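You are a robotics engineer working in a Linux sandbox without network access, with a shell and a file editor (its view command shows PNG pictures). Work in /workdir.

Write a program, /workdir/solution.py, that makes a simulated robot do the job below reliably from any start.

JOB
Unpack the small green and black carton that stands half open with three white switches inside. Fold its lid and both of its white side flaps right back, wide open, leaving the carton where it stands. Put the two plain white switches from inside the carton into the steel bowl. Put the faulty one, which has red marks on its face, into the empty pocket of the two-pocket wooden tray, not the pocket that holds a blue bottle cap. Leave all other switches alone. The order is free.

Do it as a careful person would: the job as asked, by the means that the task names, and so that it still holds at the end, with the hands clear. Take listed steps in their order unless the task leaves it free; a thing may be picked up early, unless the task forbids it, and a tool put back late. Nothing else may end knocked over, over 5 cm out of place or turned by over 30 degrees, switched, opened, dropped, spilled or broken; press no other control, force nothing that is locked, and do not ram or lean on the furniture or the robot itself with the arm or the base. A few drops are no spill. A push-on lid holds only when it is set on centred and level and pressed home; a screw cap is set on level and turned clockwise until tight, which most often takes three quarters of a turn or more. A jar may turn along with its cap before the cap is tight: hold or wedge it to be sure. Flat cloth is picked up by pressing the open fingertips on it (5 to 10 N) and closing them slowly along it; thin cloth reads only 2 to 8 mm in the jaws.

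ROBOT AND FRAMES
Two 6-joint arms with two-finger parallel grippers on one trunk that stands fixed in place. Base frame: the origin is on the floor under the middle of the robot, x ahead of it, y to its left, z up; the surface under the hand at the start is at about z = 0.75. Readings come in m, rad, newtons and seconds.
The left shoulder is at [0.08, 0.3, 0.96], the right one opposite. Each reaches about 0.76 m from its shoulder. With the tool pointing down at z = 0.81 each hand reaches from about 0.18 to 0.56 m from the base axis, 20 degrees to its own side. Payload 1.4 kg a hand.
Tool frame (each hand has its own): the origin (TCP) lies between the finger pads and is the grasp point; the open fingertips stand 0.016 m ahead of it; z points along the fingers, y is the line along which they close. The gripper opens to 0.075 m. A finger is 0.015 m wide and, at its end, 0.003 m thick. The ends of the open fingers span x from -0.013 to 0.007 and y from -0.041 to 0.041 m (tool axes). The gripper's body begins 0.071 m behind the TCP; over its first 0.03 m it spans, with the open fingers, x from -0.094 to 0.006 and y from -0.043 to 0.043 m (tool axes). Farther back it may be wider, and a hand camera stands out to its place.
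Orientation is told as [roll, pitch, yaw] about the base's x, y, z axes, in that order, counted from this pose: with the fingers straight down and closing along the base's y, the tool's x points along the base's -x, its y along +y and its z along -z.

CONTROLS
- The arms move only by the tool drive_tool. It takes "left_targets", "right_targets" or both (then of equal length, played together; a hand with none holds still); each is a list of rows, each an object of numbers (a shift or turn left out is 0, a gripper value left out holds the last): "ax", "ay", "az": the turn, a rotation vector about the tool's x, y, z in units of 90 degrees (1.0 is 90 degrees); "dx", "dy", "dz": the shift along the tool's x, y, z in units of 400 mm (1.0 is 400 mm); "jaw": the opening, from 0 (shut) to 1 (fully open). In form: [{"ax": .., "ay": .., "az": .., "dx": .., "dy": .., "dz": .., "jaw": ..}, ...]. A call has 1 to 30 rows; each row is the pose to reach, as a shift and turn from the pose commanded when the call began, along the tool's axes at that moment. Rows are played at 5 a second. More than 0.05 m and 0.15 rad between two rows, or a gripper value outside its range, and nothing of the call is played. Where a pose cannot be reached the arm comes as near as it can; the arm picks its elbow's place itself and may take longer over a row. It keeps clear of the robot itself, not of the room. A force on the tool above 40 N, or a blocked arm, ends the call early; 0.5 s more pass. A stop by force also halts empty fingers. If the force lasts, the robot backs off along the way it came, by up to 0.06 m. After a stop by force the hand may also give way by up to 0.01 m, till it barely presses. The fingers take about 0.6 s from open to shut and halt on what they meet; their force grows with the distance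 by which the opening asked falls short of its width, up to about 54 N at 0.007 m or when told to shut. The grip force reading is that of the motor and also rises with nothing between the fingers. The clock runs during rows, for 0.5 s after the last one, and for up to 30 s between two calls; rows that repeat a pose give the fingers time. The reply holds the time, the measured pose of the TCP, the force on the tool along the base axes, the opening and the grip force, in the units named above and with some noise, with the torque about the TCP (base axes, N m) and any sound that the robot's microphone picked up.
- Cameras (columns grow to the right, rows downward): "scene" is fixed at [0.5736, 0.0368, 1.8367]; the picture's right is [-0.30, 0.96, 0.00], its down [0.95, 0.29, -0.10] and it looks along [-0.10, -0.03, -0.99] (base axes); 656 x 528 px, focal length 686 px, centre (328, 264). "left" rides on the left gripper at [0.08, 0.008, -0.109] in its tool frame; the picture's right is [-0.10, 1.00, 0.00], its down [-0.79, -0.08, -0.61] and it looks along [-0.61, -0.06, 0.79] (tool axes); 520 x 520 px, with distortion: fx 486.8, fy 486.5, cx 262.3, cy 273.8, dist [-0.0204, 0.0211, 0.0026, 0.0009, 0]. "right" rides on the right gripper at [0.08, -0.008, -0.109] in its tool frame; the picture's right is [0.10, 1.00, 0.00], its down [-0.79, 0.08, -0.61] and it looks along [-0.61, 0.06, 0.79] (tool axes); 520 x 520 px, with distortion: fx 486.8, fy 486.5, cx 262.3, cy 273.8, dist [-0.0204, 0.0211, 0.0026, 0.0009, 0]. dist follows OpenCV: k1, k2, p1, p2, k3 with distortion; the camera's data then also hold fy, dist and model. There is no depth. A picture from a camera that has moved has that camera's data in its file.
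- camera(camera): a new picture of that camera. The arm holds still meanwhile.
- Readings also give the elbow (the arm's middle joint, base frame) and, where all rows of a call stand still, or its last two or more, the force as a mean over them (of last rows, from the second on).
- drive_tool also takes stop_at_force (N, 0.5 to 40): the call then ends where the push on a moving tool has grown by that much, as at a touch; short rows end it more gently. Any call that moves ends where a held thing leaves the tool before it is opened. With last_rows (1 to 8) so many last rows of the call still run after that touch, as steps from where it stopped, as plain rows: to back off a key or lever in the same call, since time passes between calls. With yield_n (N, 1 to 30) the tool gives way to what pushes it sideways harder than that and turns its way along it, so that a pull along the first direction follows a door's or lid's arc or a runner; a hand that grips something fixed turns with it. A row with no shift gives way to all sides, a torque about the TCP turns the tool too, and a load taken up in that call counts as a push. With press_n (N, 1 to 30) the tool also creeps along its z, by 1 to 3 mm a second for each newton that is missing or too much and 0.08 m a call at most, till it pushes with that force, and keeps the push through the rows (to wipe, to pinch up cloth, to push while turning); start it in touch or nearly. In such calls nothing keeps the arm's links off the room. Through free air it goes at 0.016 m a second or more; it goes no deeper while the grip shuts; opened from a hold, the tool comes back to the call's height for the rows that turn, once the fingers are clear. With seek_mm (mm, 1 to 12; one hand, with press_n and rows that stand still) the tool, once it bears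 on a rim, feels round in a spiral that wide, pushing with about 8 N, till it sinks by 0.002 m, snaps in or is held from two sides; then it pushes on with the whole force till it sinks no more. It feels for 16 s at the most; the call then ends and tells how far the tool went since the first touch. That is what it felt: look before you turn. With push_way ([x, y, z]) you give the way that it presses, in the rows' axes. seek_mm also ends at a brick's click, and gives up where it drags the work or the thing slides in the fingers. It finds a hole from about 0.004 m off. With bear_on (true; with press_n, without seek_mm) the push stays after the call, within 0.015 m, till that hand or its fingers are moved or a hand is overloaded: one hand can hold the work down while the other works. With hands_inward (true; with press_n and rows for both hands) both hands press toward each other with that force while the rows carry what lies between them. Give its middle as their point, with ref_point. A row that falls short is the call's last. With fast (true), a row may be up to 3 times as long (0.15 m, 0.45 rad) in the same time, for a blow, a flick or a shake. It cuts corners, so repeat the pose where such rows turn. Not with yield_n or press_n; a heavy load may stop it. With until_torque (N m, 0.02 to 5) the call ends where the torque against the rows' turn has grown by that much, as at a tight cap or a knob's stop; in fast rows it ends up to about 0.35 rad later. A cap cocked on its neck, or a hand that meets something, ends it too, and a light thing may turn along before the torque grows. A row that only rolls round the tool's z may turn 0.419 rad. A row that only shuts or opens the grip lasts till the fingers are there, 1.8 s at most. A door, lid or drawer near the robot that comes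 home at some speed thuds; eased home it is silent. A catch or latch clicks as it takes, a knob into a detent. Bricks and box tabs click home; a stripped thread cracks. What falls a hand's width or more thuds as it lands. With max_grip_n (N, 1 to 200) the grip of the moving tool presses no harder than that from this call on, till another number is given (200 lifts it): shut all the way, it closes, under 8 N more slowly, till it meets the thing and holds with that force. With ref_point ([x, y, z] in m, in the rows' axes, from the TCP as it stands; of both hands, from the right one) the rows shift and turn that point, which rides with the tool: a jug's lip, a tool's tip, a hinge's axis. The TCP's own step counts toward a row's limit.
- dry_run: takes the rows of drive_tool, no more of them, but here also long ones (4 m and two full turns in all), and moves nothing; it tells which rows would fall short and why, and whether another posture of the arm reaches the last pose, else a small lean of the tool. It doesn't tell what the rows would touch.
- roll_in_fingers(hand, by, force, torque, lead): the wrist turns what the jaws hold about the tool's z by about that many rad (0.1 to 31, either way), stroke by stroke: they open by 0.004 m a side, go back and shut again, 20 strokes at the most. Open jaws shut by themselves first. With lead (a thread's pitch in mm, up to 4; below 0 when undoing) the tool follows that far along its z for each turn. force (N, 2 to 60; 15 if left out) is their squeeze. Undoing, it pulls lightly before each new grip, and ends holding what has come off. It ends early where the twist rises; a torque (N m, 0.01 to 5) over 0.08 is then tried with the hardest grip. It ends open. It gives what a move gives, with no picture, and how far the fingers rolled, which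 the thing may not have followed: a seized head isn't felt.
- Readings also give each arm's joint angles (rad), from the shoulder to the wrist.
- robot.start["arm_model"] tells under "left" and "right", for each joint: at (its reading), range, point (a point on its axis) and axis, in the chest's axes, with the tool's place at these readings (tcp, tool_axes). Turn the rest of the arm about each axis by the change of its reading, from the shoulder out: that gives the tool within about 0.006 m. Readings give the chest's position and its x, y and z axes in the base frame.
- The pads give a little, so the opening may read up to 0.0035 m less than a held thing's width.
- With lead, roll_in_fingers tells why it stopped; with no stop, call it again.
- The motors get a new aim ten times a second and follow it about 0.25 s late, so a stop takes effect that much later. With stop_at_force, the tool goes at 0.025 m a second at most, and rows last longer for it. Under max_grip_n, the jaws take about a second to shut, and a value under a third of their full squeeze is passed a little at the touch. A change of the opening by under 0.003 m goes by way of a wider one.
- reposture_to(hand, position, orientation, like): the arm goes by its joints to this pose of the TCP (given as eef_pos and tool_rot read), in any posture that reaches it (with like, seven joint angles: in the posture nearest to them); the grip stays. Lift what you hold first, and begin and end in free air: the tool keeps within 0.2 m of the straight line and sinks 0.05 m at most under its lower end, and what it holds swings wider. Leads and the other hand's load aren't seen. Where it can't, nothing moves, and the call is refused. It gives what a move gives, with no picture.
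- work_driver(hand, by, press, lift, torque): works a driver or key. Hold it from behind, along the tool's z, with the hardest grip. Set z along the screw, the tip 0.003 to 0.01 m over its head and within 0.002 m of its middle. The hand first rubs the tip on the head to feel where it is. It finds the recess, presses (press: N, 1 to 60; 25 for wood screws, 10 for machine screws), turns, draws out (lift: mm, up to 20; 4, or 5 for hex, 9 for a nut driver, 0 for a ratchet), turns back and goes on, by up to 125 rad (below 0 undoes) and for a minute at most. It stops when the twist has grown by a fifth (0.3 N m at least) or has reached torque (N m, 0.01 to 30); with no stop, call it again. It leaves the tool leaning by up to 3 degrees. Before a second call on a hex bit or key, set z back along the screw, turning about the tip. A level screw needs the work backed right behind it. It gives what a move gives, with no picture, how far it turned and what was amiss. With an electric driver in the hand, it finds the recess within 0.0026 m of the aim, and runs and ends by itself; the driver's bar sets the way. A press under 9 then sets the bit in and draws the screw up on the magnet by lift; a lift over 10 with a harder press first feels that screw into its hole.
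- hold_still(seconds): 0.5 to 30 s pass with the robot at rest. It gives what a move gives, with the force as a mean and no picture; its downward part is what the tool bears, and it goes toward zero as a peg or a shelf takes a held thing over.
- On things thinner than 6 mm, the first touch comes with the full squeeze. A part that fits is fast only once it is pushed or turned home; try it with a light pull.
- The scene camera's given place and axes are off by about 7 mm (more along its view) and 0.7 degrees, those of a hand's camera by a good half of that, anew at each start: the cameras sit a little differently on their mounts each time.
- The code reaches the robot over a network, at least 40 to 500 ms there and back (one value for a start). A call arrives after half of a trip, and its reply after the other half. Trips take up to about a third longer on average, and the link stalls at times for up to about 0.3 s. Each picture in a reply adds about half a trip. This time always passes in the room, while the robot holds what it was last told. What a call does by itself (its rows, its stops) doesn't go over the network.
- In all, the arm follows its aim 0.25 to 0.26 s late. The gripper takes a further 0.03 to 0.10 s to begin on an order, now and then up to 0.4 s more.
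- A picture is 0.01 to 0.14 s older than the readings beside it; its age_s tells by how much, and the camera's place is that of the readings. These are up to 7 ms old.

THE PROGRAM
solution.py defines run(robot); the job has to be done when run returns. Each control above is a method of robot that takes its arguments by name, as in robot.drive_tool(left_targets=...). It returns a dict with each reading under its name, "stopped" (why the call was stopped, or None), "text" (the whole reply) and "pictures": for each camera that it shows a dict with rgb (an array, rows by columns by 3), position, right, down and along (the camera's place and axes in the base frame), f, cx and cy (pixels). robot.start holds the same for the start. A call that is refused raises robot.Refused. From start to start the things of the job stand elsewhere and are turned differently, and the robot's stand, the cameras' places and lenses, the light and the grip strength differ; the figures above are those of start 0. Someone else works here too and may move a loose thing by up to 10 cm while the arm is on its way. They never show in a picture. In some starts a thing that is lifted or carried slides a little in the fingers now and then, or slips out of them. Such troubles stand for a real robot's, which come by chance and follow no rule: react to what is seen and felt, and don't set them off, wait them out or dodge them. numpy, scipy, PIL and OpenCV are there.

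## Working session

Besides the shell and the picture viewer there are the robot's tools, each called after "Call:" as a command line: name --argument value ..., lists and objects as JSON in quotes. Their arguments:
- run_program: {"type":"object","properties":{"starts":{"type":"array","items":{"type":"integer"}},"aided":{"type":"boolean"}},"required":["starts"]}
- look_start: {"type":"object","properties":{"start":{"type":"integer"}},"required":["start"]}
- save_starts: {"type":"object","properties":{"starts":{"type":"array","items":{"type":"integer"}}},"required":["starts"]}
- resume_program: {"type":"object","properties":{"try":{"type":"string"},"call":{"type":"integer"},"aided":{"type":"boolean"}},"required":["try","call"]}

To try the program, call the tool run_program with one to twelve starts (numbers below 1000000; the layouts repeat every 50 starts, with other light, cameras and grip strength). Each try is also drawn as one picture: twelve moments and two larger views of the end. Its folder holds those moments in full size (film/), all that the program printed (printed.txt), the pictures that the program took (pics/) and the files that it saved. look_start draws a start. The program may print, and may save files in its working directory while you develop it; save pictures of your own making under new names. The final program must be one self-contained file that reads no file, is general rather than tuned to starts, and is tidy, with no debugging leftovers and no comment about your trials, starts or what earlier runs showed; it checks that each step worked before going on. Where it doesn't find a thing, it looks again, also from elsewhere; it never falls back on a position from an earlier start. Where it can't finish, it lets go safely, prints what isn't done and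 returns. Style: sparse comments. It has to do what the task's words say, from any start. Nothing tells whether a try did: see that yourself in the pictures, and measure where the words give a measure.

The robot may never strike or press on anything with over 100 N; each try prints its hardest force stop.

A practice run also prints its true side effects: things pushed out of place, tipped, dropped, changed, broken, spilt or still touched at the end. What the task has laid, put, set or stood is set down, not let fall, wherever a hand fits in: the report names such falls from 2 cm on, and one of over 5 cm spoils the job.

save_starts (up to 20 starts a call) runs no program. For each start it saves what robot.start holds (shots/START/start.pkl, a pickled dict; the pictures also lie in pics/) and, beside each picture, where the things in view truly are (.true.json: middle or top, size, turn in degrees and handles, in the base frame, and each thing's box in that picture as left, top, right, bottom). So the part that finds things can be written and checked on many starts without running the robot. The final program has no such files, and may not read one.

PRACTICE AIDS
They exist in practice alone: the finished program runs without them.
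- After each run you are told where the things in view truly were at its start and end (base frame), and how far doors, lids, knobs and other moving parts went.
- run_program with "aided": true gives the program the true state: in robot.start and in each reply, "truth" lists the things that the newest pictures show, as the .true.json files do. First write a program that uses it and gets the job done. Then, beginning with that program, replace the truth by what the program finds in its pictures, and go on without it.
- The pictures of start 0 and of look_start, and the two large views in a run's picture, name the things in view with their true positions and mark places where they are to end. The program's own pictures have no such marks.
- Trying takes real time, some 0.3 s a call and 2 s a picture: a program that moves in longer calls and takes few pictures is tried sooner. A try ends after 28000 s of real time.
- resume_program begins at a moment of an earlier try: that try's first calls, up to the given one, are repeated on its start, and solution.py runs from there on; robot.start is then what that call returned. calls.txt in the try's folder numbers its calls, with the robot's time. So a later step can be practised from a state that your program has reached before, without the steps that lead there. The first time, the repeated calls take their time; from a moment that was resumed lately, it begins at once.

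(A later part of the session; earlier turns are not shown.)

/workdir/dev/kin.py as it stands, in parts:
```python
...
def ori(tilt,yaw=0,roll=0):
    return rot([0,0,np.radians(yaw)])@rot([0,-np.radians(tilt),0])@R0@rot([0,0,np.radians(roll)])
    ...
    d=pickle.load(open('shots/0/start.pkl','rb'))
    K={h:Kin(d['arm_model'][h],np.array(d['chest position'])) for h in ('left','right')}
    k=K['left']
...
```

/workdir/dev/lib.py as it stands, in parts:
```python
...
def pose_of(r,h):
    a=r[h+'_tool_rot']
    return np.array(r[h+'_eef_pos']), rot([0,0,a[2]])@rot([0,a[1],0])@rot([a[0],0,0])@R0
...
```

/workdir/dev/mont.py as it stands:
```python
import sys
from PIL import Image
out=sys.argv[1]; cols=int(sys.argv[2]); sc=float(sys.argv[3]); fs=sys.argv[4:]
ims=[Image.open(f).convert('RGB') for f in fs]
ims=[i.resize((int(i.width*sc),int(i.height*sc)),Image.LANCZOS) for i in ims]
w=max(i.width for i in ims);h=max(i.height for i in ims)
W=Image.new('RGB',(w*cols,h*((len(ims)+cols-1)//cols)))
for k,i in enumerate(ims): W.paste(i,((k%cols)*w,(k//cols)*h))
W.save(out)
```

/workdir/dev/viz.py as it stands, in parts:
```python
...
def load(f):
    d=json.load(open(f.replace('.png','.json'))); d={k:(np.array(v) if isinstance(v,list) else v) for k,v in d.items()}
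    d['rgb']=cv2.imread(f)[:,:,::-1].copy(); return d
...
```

```bash
cd /workdir; grep -B1 '^   ' runs/007_start0/printed.txt | grep -v '^--' | paste - - | sed -E 's/aerr \[[^]]*\]//; s/ w 0.*\[\]//; s/ +/ /g' | cut -c1-200; F=($(ls runs/007_start0/pics/*.png | grep -v 000_)); echo ${#F[@]}; python3 dev/mont.py view/a.png 4 0.9 ${F[@]:0:3} ${F[@]:3:1} ${F[@]:5:4};  python3 dev/mont.py view/b.png 4 0.9 ${F[@]:10:2} ${F[@]:16:3} ${F[@]:20:1} ${F[@]:24:2}
```

```text
left t 53.5 p [0.4965 0.0546 0.8727] err [-0.5 -1.1 6.8] F [-0.4, -1.4, 2.2]	 0.04 0.852 ([86.1, 64.9, 64.9], ([0.572, 0.015, 0.816], [0.0, 1.0, 0.0]))
left t 55.0 p [0.4965 0.0951 0.8608] err [-0.5 -0.6 -5.1] F [5.3, -3.8, 0.0]	 0.08 0.852 ([86.1, 82.2, 64.9], ([0.572, 0.015, 0.816], [0.0, 1.0, 0.0]))
left t 56.1 p [0.4965 0.125 0.8613] err [-0.5 -0.7 -4.6] F [5.3, -3.8, 0.8]	 0.11 0.852 ([86.1, 107.4, 64.9], ([0.572, 0.015, 0.816], [0.0, 1.0, 0.0]))
left t 57.3 p [0.4977 0.15 0.8547] err [ 0.7 -0.7 -4.2] F [5.9, -2.5, 1.2]	 0.135 0.845 ([86.1, 143.7, 64.9], ([0.572, 0.015, 0.816], [0.0, 1.0, 0.0]))
left t 58.3 p [0.4981 0.1624 0.843 ] err [ 1.1 -1.3 -0.9] F [7.5, -3.7, -0.2]	 0.148 0.83 ([86.1, 163.7, 64.9], ([0.572, 0.015, 0.816], [0.0, 1.0, 0.0]))
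left t 59.1 p [0.4993 0.1634 0.839 ] err [ 2.3 -2.3 5.1] F [1.9, -0.9, 2.7]	 0.15 0.82 ([86.1, 168.1, 64.9], ([0.572, 0.015, 0.816], [0.0, 1.0, 0.0]))
left t 59.9 p [0.4988 0.1644 0.835 ] err [ 1.8 -1.3 6.1] F [0.0, -1.3, 1.0]	 0.15 0.815 ([86.1, 172.4, 64.9], ([0.572, 0.015, 0.816], [0.0, 1.0, 0.0]))
left t 60.7 p [0.4998 0.1644 0.8324] err [ 2.8 -1.3 8.5] F [0.3, -0.3, 3.1]	 0.15 0.81 ([86.1, 175.0, 64.9], ([0.572, 0.015, 0.816], [0.0, 1.0, 0.0]))
left t 61.5 p [0.5013 0.1636 0.8319] err [ 4.3 -2.1 13. ] F [-1.2, -1.1, 4.8]	 0.15 0.805 ([86.1, 175.0, 64.9], ([0.572, 0.014, 0.816], [0.01, 1.0, 0.0]))
left t 62.9 p [0.4796 0.1676 0.9277] err [-2.4 1.9 -6.2] F [0.3, 0.1, -2.3]	 ([86.1, 175.0, 64.9], ([0.572, 0.014, 0.816], [0.01, 1.0, 0.0]))
right t 70.7 p [ 0.4966 -0.0224 0.8734] err [-0.4 3.3 7.5] F [-0.4, 0.5, 2.3]	 0.04 0.852 ([86.1, 175.0, 64.9], ([0.572, 0.014, 0.816], [0.01, 1.0, 0.0]))
right t 72.1 p [ 0.495 -0.0642 0.8613] err [-2. 1.5 -4.6] F [5.2, 3.3, -0.1]	 0.08 0.852 ([86.3, 175.0, 87.7], ([0.572, 0.014, 0.816], [0.01, 1.0, 0.0]))
right t 73.3 p [ 0.4954 -0.0946 0.8606] err [-1.6 1.1 -5.3] F [7.8, 5.7, 0.0]	 0.11 0.852 ([86.3, 175.0, 115.5], ([0.572, 0.014, 0.816], [0.01, 1.0, 0.0]))
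right t 74.5 p [ 0.4958 -0.1184 0.8537] err [-1.2 2.3 -5.2] F [4.7, 3.6, -0.3]	 0.135 0.845 ([86.3, 175.0, 150.0], ([0.572, 0.014, 0.816], [0.01, 1.0, 0.0]))
right t 75.5 p [ 0.4974 -0.132 0.8418] err [ 0.4 1.7 -2.1] F [2.8, 1.5, 0.7]	 0.148 0.83 ([86.3, 175.0, 169.1], ([0.572, 0.014, 0.816], [0.01, 1.0, 0.0]))
right t 76.3 p [ 0.4989 -0.1332 0.8381] err [1.9 2.5 4.2] F [3.4, 2.5, 1.4]	 0.15 0.82 ([86.3, 175.0, 173.7], ([0.572, 0.014, 0.816], [0.01, 1.0, 0.0]))
right t 77.1 p [ 0.4989 -0.1336 0.8358] err [1.9 2.1 6.9] F [-1.7, 0.8, 3.3]	 0.15 0.815 ([86.3, 175.0, 175.0], ([0.572, 0.014, 0.816], [0.01, 1.0, 0.0]))
right t 77.8 p [ 0.5009 -0.1331 0.8356] err [ 3.9 2.6 11.7] F [-1.5, 0.3, 4.2]	 0.15 0.81 ([86.3, 175.0, 175.0], ([0.572, 0.015, 0.816], [0.0, 1.0, 0.0]))
right t 78.6 p [ 0.5022 -0.1336 0.8333] err [ 5.2 2.1 14.4] F [-0.1, 0.0, 5.0]	 0.15 0.805 ([86.3, 175.0, 175.0], ([0.572, 0.015, 0.82], [-0.02, 1.0, 0.04]))
right t 80.0 p [ 0.4813 -0.1402 0.926 ] err [-0.7 -4.5 -7.9] F [-0.1, -0.1, -2.5]	 ([86.6, 175.0, 175.0], ([0.576, 0.01, 0.816], [0.03, 1.0, 0.0]))
left t 88.0 p [0.5278 0.0702 0.8788] err [-3.9 0.4 -0.5] F [-4.9, 2.2, 1.6]	 60 ([86.6, 175.0, 175.0], ([0.576, 0.01, 0.816], [0.03, 1.0, 0.0]))
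left t 89.2 p [0.5548 0.0691 0.8903] err [-1.7 -0.7 3.2] F [-0.9, -0.4, 0.1]	 85 ([86.6, 175.0, 175.0], ([0.576, 0.01, 0.816], [0.03, 1.0, 0.0]))
left t 90.4 p [0.5799 0.0684 0.8868] err [-2.4 -1.4 3.1] F [-7.4, 3.4, -0.4]	 110 ([96.9, 175.0, 175.0], ([0.577, 0.01, 0.816], [0.05, 1.0, 0.0]))
left t 91.4 p [0.5949 0.0685 0.8806] err [-1.3 -1.3 4.1] F [-4.9, 2.6, 0.6]	 125 ([112.4, 175.0, 175.0], ([0.577, 0.01, 0.816], [0.05, 1.0, 0.0]))
left t 92.4 p [0.6062 0.0691 0.8708] err [-1.5 -0.7 4.9] F [-6.6, 2.2, 0.3]	 140 ([126.9, 175.0, 175.0], ([0.577, 0.01, 0.816], [0.05, 1.0, 0.0]))
left t 93.4 p [0.6136 0.0692 0.8568] err [-2.5 -0.6 4.1] F [-6.7, 3.1, 2.2]	 155 ([144.4, 175.0, 175.0], ([0.577, 0.01, 0.816], [0.05, 1.0, 0.0]))
left t 94.4 p [0.6169 0.0684 0.8476] err [-2.8 -1.4 4.8] F [-0.9, -0.2, 0.6]	 165 ([156.7, 175.0, 175.0], ([0.577, 0.01, 0.816], [0.05, 1.0, 0.0]))
left t 95.2 p [0.6183 0.0687 0.8427] err [-2.5 -1.1 5. ] F [-3.7, 1.8, 1.5]	 170 ([163.2, 175.0, 175.0], ([0.577, 0.01, 0.816], [0.05, 1.0, 0.0]))
left t 96.0 p [0.6195 0.0684 0.8374] err [-2. -1.4 4.9] F [-4.8, 1.7, 1.4]	 175 ([170.0, 175.0, 175.0], ([0.578, 0.01, 0.816], [0.05, 1.0, 0.0]))
left t 96.8 p [0.6217 0.0681 0.8355] err [-0. -1.7 8.2] F [-4.7, 1.7, 1.1]	 180 ([170.0, 175.0, 175.0], ([0.58, 0.01, 0.816], [0.05, 1.0, 0.0]))
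34
```

View /workdir/view/a.png

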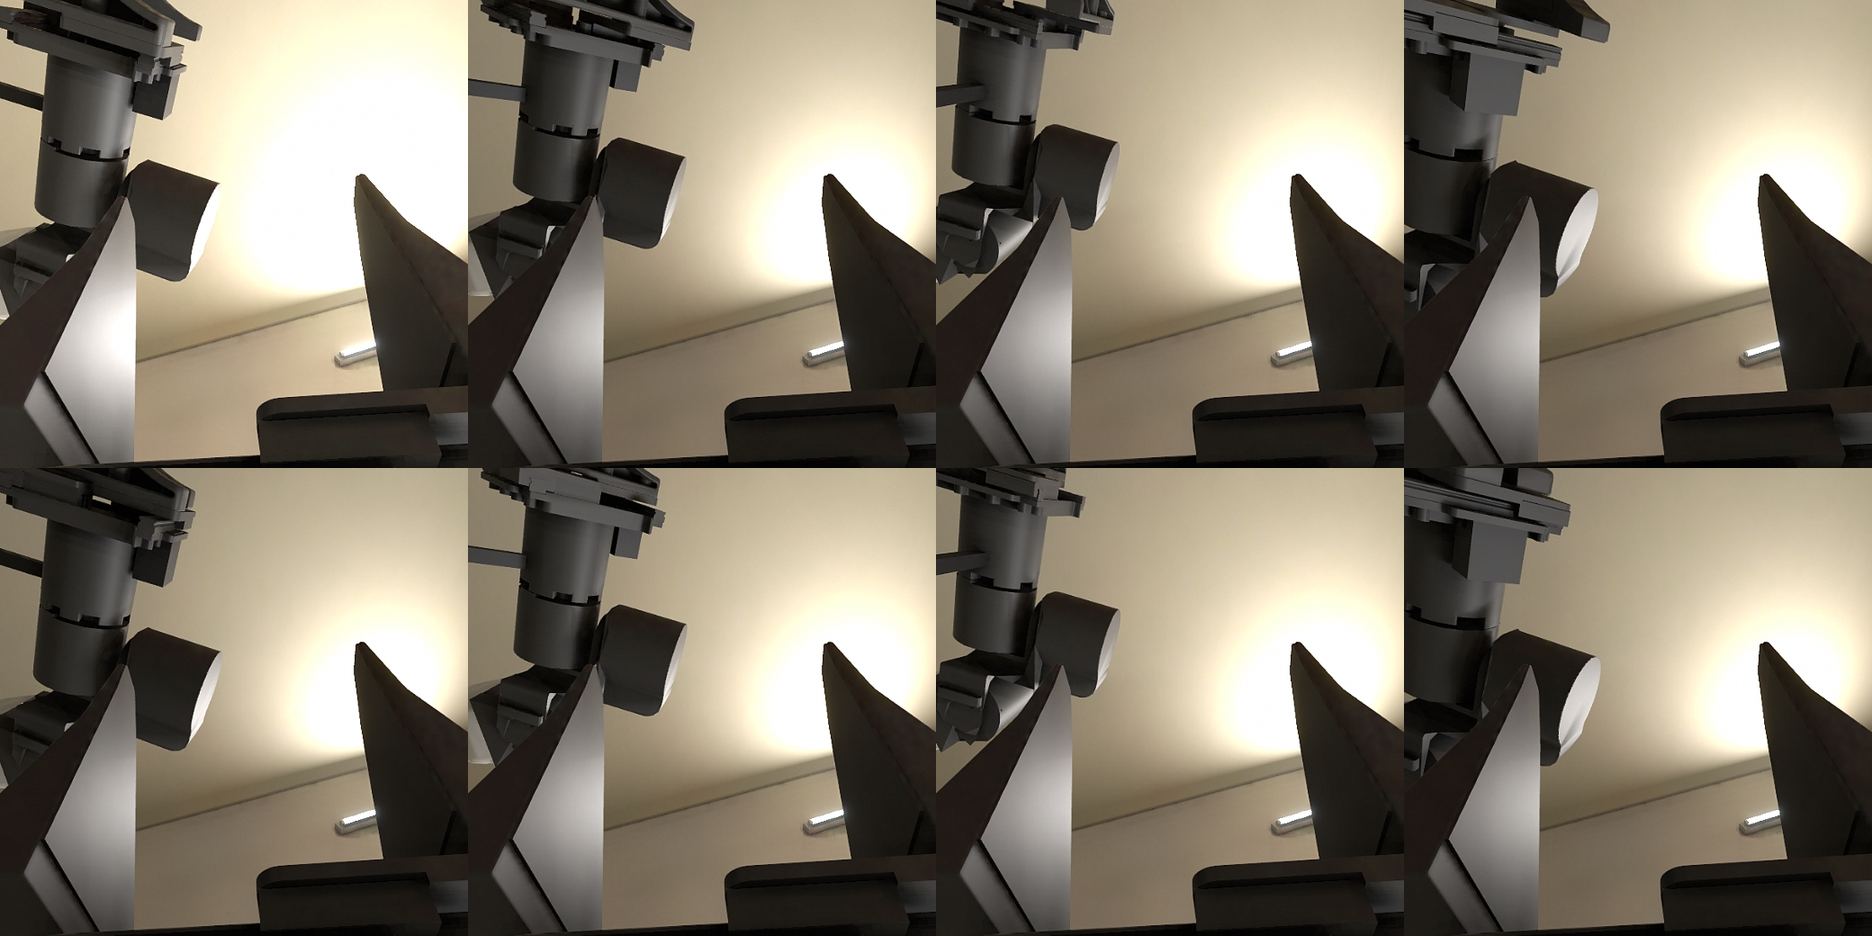

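View /workdir/view/b.png

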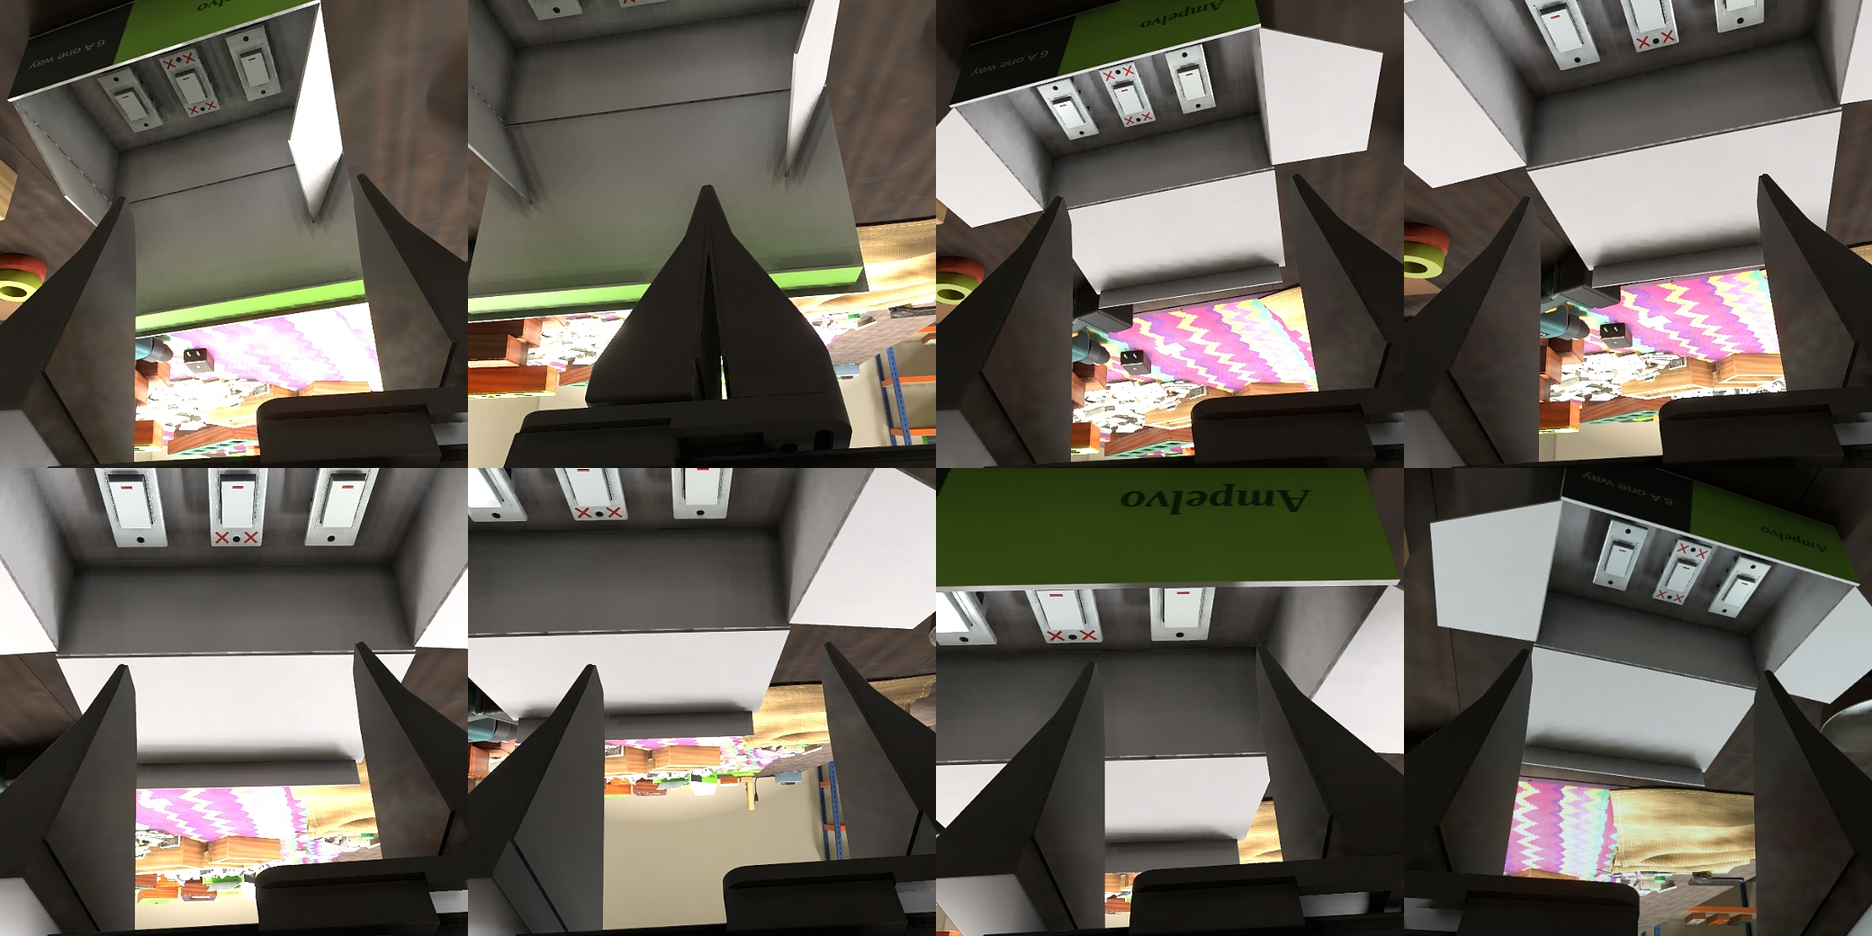

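```bash
cd /workdir
cat > dev/vis.py <<'E'
import numpy as np, cv2
from kin import rot, rvec

class View:
    def __init__(self, pic):
        self.rgb = np.asarray(pic["rgb"])
        u, _, v = np.linalg.svd(np.array([pic["right"], pic["down"], pic["along"]]).T)
        self.p, self.R = np.array(pic["position"], float), u @ v
        self.f = np.array([pic["f"], pic.get("fy", pic["f"])])
        self.c = np.array([pic["cx"], pic["cy"]])
        self.dist = np.array(pic.get("dist", np.zeros(5)), float)
        self.size = np.array(self.rgb.shape[1::-1])
        tone = cv2.GaussianBlur(np.log(self.rgb.astype(np.float32) + 25), (0, 0), 0.8)
        self.gx = cv2.Sobel(tone, cv2.CV_32F, 1, 0, scale=0.125)
        self.gy = cv2.Sobel(tone, cv2.CV_32F, 0, 1, scale=0.125)
        self.free = np.ones(self.rgb.shape[:2], np.float32)
        self._maps = None

    def project(self, P, pose=None):
        p, R = pose or (self.p, self.R)
        Q = (np.asarray(P) - p) @ R
        z = np.maximum(Q[..., 2], 1e-3)
        x, y = np.clip(Q[..., 0] / z, -3, 3), np.clip(Q[..., 1] / z, -3, 3)
        k1, k2, p1, p2 = self.dist[:4]
        r = np.minimum(x * x + y * y, 1.0)
        g = 1 + k1 * r + k2 * r * r
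        return np.stack([x * g + 2 * p1 * x * y + p2 * (r + 2 * x * x), y * g + p1 * (r + 2 * y * y) + 2 * p2 * x * y], -1) * self.f + self.c - 0.5

    def sample(self, img, uv):
        uv = np.asarray(uv, np.float32)
        flat = uv.reshape(-1, uv.shape[-2], 2)
        out = cv2.remap(img, flat[..., 0], flat[..., 1], cv2.INTER_LINEAR)
        return out.reshape(uv.shape[:-1] + img.shape[2:])

    def edge_maps(self):
        if self._maps is None:
            maps = []
            for a in np.arange(12) * np.pi / 12:
                e = strength(self.gx, self.gy, np.cos(a), np.sin(a)) * self.free
                e = cv2.dilate(e / (e + 0.04), np.ones((3, 3), np.uint8))
                maps.append(cv2.GaussianBlur(e, (0, 0), 1.5))
            self._maps = maps
        return self._maps

def strength(gx, gy, nx, ny):
    across = np.sqrt(((gx * nx + gy * ny) ** 2).mean(-1))
    along = np.sqrt(((gy * nx - gx * ny) ** 2).mean(-1))
    return np.maximum(across - 1.5 * along, 0).astype(np.float32)

def hidden(P, eye, quads):
    d = eye - P
    out = np.zeros(len(P), bool)
    for q in quads:
        n = np.cross(q[2] - q[0], q[3] - q[1]); n /= np.linalg.norm(n)
        gap = (q[0] - P) @ n
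        t = gap / np.where(np.abs(d @ n) < 1e-9, 1e-9, d @ n)
        X = P + d * t[:, None]
        side = np.array([np.cross(q[(i + 1) % 4] - q[i], X - q[i]) @ n for i in range(4)])
        out |= (t > 0) & (t < 1) & (np.abs(gap) > 0.0025) & (side > 0).all(0)
    return out
E
python3 - <<'E'
import sys; sys.path.insert(0,'dev')
import pickle,cv2,numpy as np
L=[l for l in pickle.load(open('runs/007_start0/log.pkl','rb')) if l[0]=='cam']
print([t for t in L[16][4] if 'carton' in t['name'] or 'red-' in t['name']])
z=lambda i,b,s:cv2.resize(L[i][3]['rgb'][b[1]:b[3],b[0]:b[2]],None,fx=s,fy=s,interpolation=cv2.INTER_CUBIC)
cv2.imwrite('view/a.png',np.vstack([z(16,(0,0,520,200),3.6),z(18,(0,0,520,130),3.6)])[:,:,::-1])
E
```

```text
[{'name': 'small pale green carton lid', 'centre': [0.646, 0.006, 0.829], 'handles': [[0.701, 0.004, 0.838]], 'moves': 'turns', 'axis': [0.05, 1.0, 0.0], 'pivot': [0.578, 0.01, 0.816], 'now': 169.9, 'shut_open': [0.0, 170.0]}, {'name': 'small pale green carton left flap', 'centre': [0.529, 0.144, 0.816], 'handles': [[0.536, 0.18, 0.819]], 'moves': 'turns', 'axis': [-1.0, 0.05, 0.0], 'pivot': [0.52, 0.112, 0.813], 'now': 175.0, 'shut_open': [0.0, 175.0]}, {'name': 'small pale green carton right flap', 'centre': [0.515, -0.118, 0.816], 'handles': [[0.519, -0.155, 0.819]], 'moves': 'turns', 'axis': [1.0, -0.05, 0.0], 'pivot': [0.51, -0.086, 0.813], 'now': 175.0, 'shut_open': [0.0, 175.0]}, {'name': 'red-crossed returned switch', 'centre': [0.516, 0.013, 0.76], 'size': [0.058, 0.027, 0.017], 'yaw': 177.0, 'tilt': 0, 'foot_top_z': [0.752, 0.769]}, {'name': 'small pale green carton', 'centre': [0.515, 0.013, 0.782], 'size': [0.2, 0.125, 0.065], 'yaw': -93.0, 'tilt': 0, 'foot_top_z': [0.75, 0.815]}]
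```

View /workdir/view/a.png

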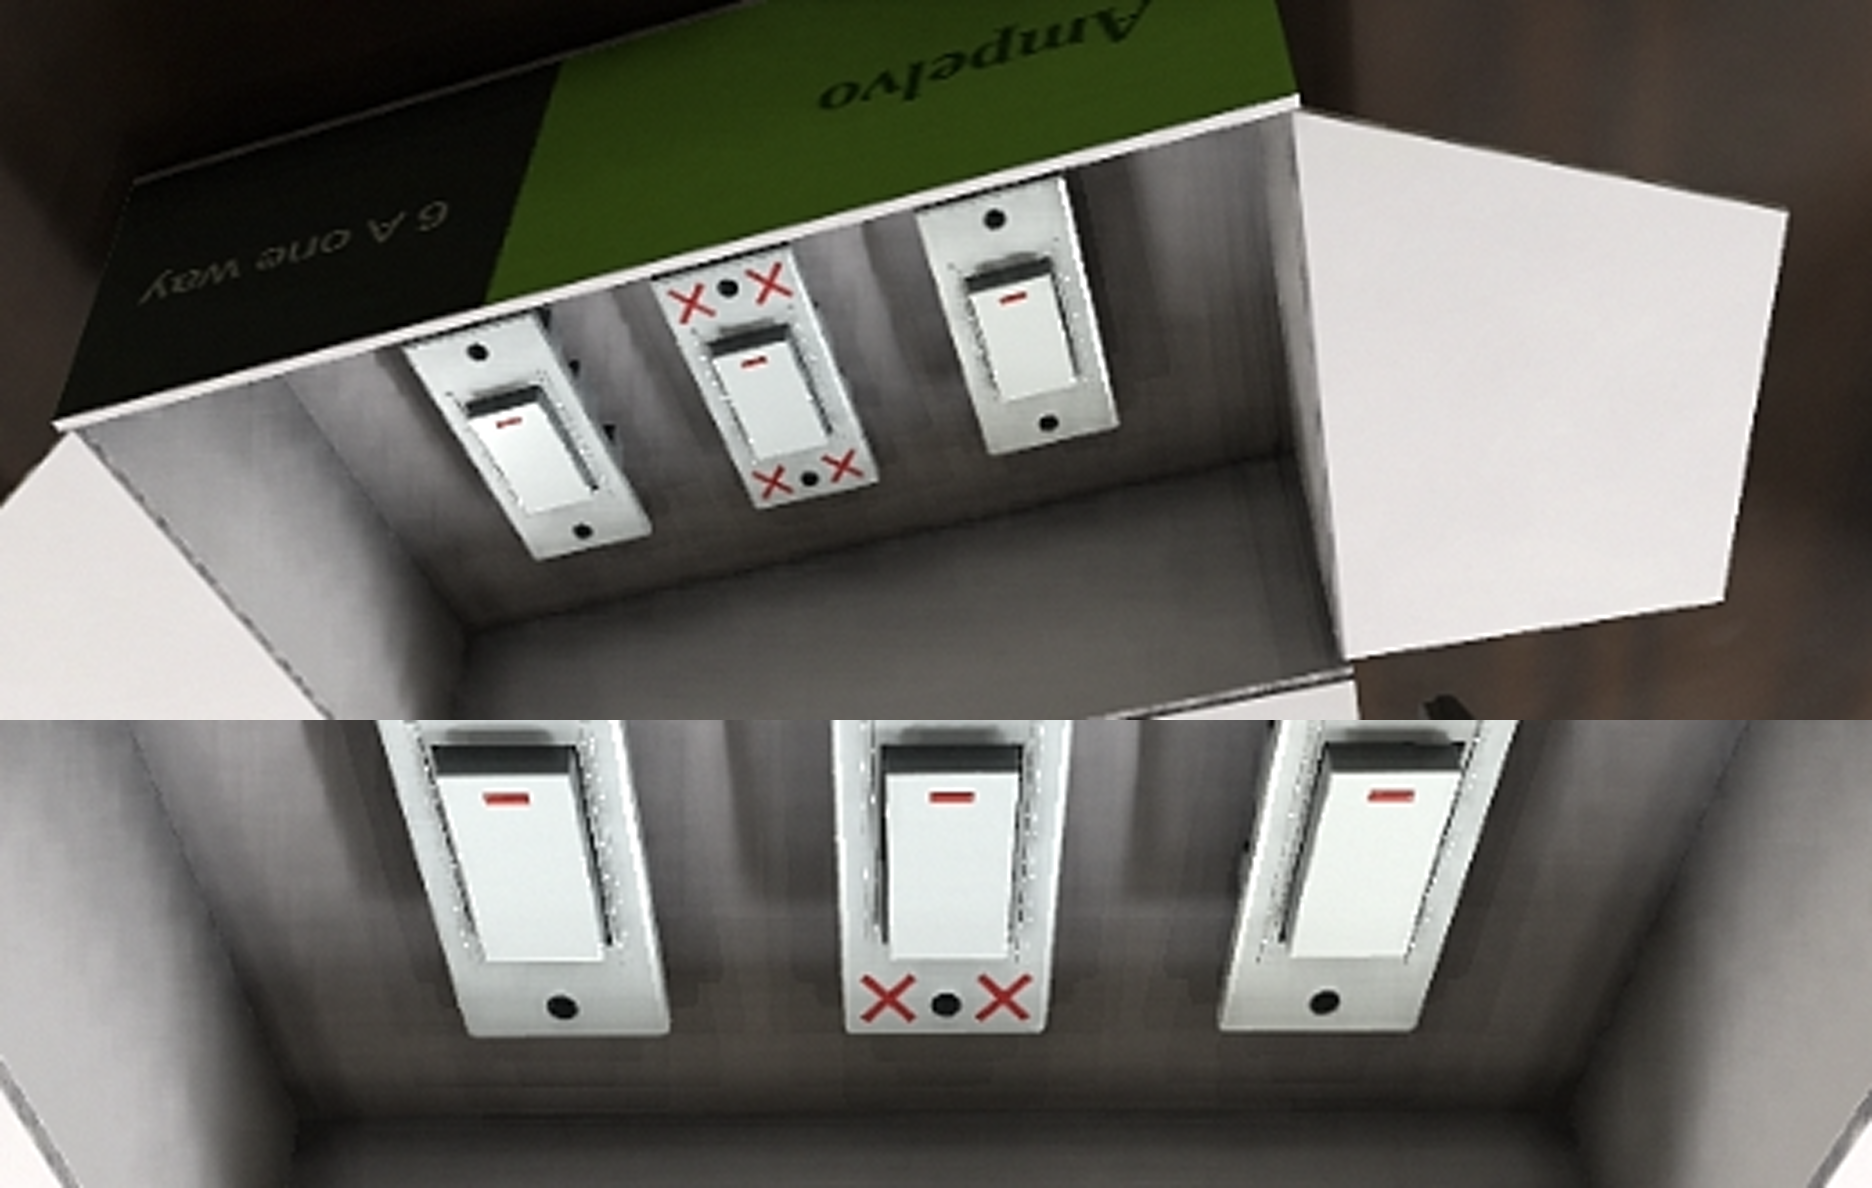

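```bash
cd /workdir; cat > dev/t1.py <<'E'
import sys; sys.path.insert(0,'dev')
import pickle,cv2,numpy as np
from vis import *; from lib import pose_of
from scipy.optimize import least_squares
L=[l for l in pickle.load(open('runs/007_start0/log.pkl','rb')) if l[0]=='cam']
V=View(L[16][3]); Rc=rot([0,0,np.radians(-2.9)]); c=np.array([0.5155,0.013,0.75])
W=lambda P:np.array(P)@Rc.T+c
P=[(-.0625,-.1,.065),(-.0625,.1,.065),(-.0625,-.1,0.001),(.0605,.098,.064)]
uv=[(52,422),(1298,95),(133,178),(1347,660)]
for y,q in ((.05,[(915,212),(1063,178),(1120,427),(992,456)]),(-.05,[(403,348),(540,313),(651,533),(537,560)])):
    P+=[(-.029,y-.0135,.019),(-.029,y+.0135,.019),(.029,y+.0135,.019),(.029,y-.0135,.019)]; uv+=q
uv=(np.array(uv)+.5)/3.6-.5
pose=lambda x:(V.p+x[:3],rot(x[3:])@V.R)
r=least_squares(lambda x:(V.project(W(P),pose(x))-uv).ravel(),np.zeros(6))
print(r.x[:3]*1e3,np.degrees(r.x[3:]),r.fun.round(1))
p,R=pose_of(L[16][2],'left'); print('tcp err',(V.p+r.x[:3]+rot(r.x[3:])@(p-V.p)-p)*1e3)
def back(q,f):
    q=(np.array(q)+.5)/3.6-.5
    s=least_squares(lambda x:V.project(W(f(x)),pose(r.x))-q,[0,0.]); return (s.x*1e3).round(1)
a=np.radians(175)
for q in [(1295,110),(1788,212),(1725,600),(1347,660)]: print('flap',back(q,lambda x:(x[0],.099-x[1]*np.cos(a),.063+x[1]*np.sin(a))))
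for q in [(483,303),(560,62)]: print('green',back(q,lambda x:(-.0625,x[0],x[1])))
for q in [(728,288),(809,479),(690,302),(770,283),(772,482),(841,467),(994,218),(1048,423)]: print('hole/x',back(q,lambda x:(x[0],x[1],.019)))
for q in [(970,292),(1052,275),(1079,380),(1003,398),(1013,297)]: print('rocker',back(q,lambda x:(x[0],x[1],.023)))
for q in [(466,632),(1290,455)]: print('floor',back(q,lambda x:(x[0],x[1],.002)))
im=L[16][3]['rgb']; cv2.imwrite('view/a.png',np.hstack([cv2.resize(im[150:370,100:420],None,fx=3,fy=3),cv2.resize(L[10][3]['rgb'][180:400,140:460],None,fx=3,fy=3)])[:,:,::-1])
E
python3 dev/t1.py
```

```text
[ -3.53442146 -11.12065445   0.64084931] [ 0.04064157 -1.35258674  3.08635952] [ 0.8  0.2  0.6  0.1  0.9  1.  -1.3  1.1 -0.1 -0.1  0.6 -1.5  0.5 -0.1
 -0.4  0.1 -0.9 -0.6 -2.1 -0.5  1.   0.1  0.   0.2]
tcp err [ 0.06617929 -5.24891999  3.16670414]
flap [-59.2   0.3]
flap [-27.1  68.9]
flap [57.3 69.5]
flap [60.7  0.1]
green [-24.3  63.6]
green [-16.7   2.4]
hole/x [-23.5  -0.4]
hole/x [24.1 -0.6]
hole/x [-22.6  -8.1]
hole/x [-22.3   7.3]
hole/x [22.7 -8.1]
hole/x [23.   6.6]
hole/x [-23.8  49.6]
hole/x [23.9 49.5]
rocker [-13.1  42.4]
rocker [-12.5  57.5]
rocker [11.9 57.7]
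rocker [12.  42.8]
rocker [-9.9 49.7]
floor [ 60.4 -98.6]
floor [62.1 96.4]
```

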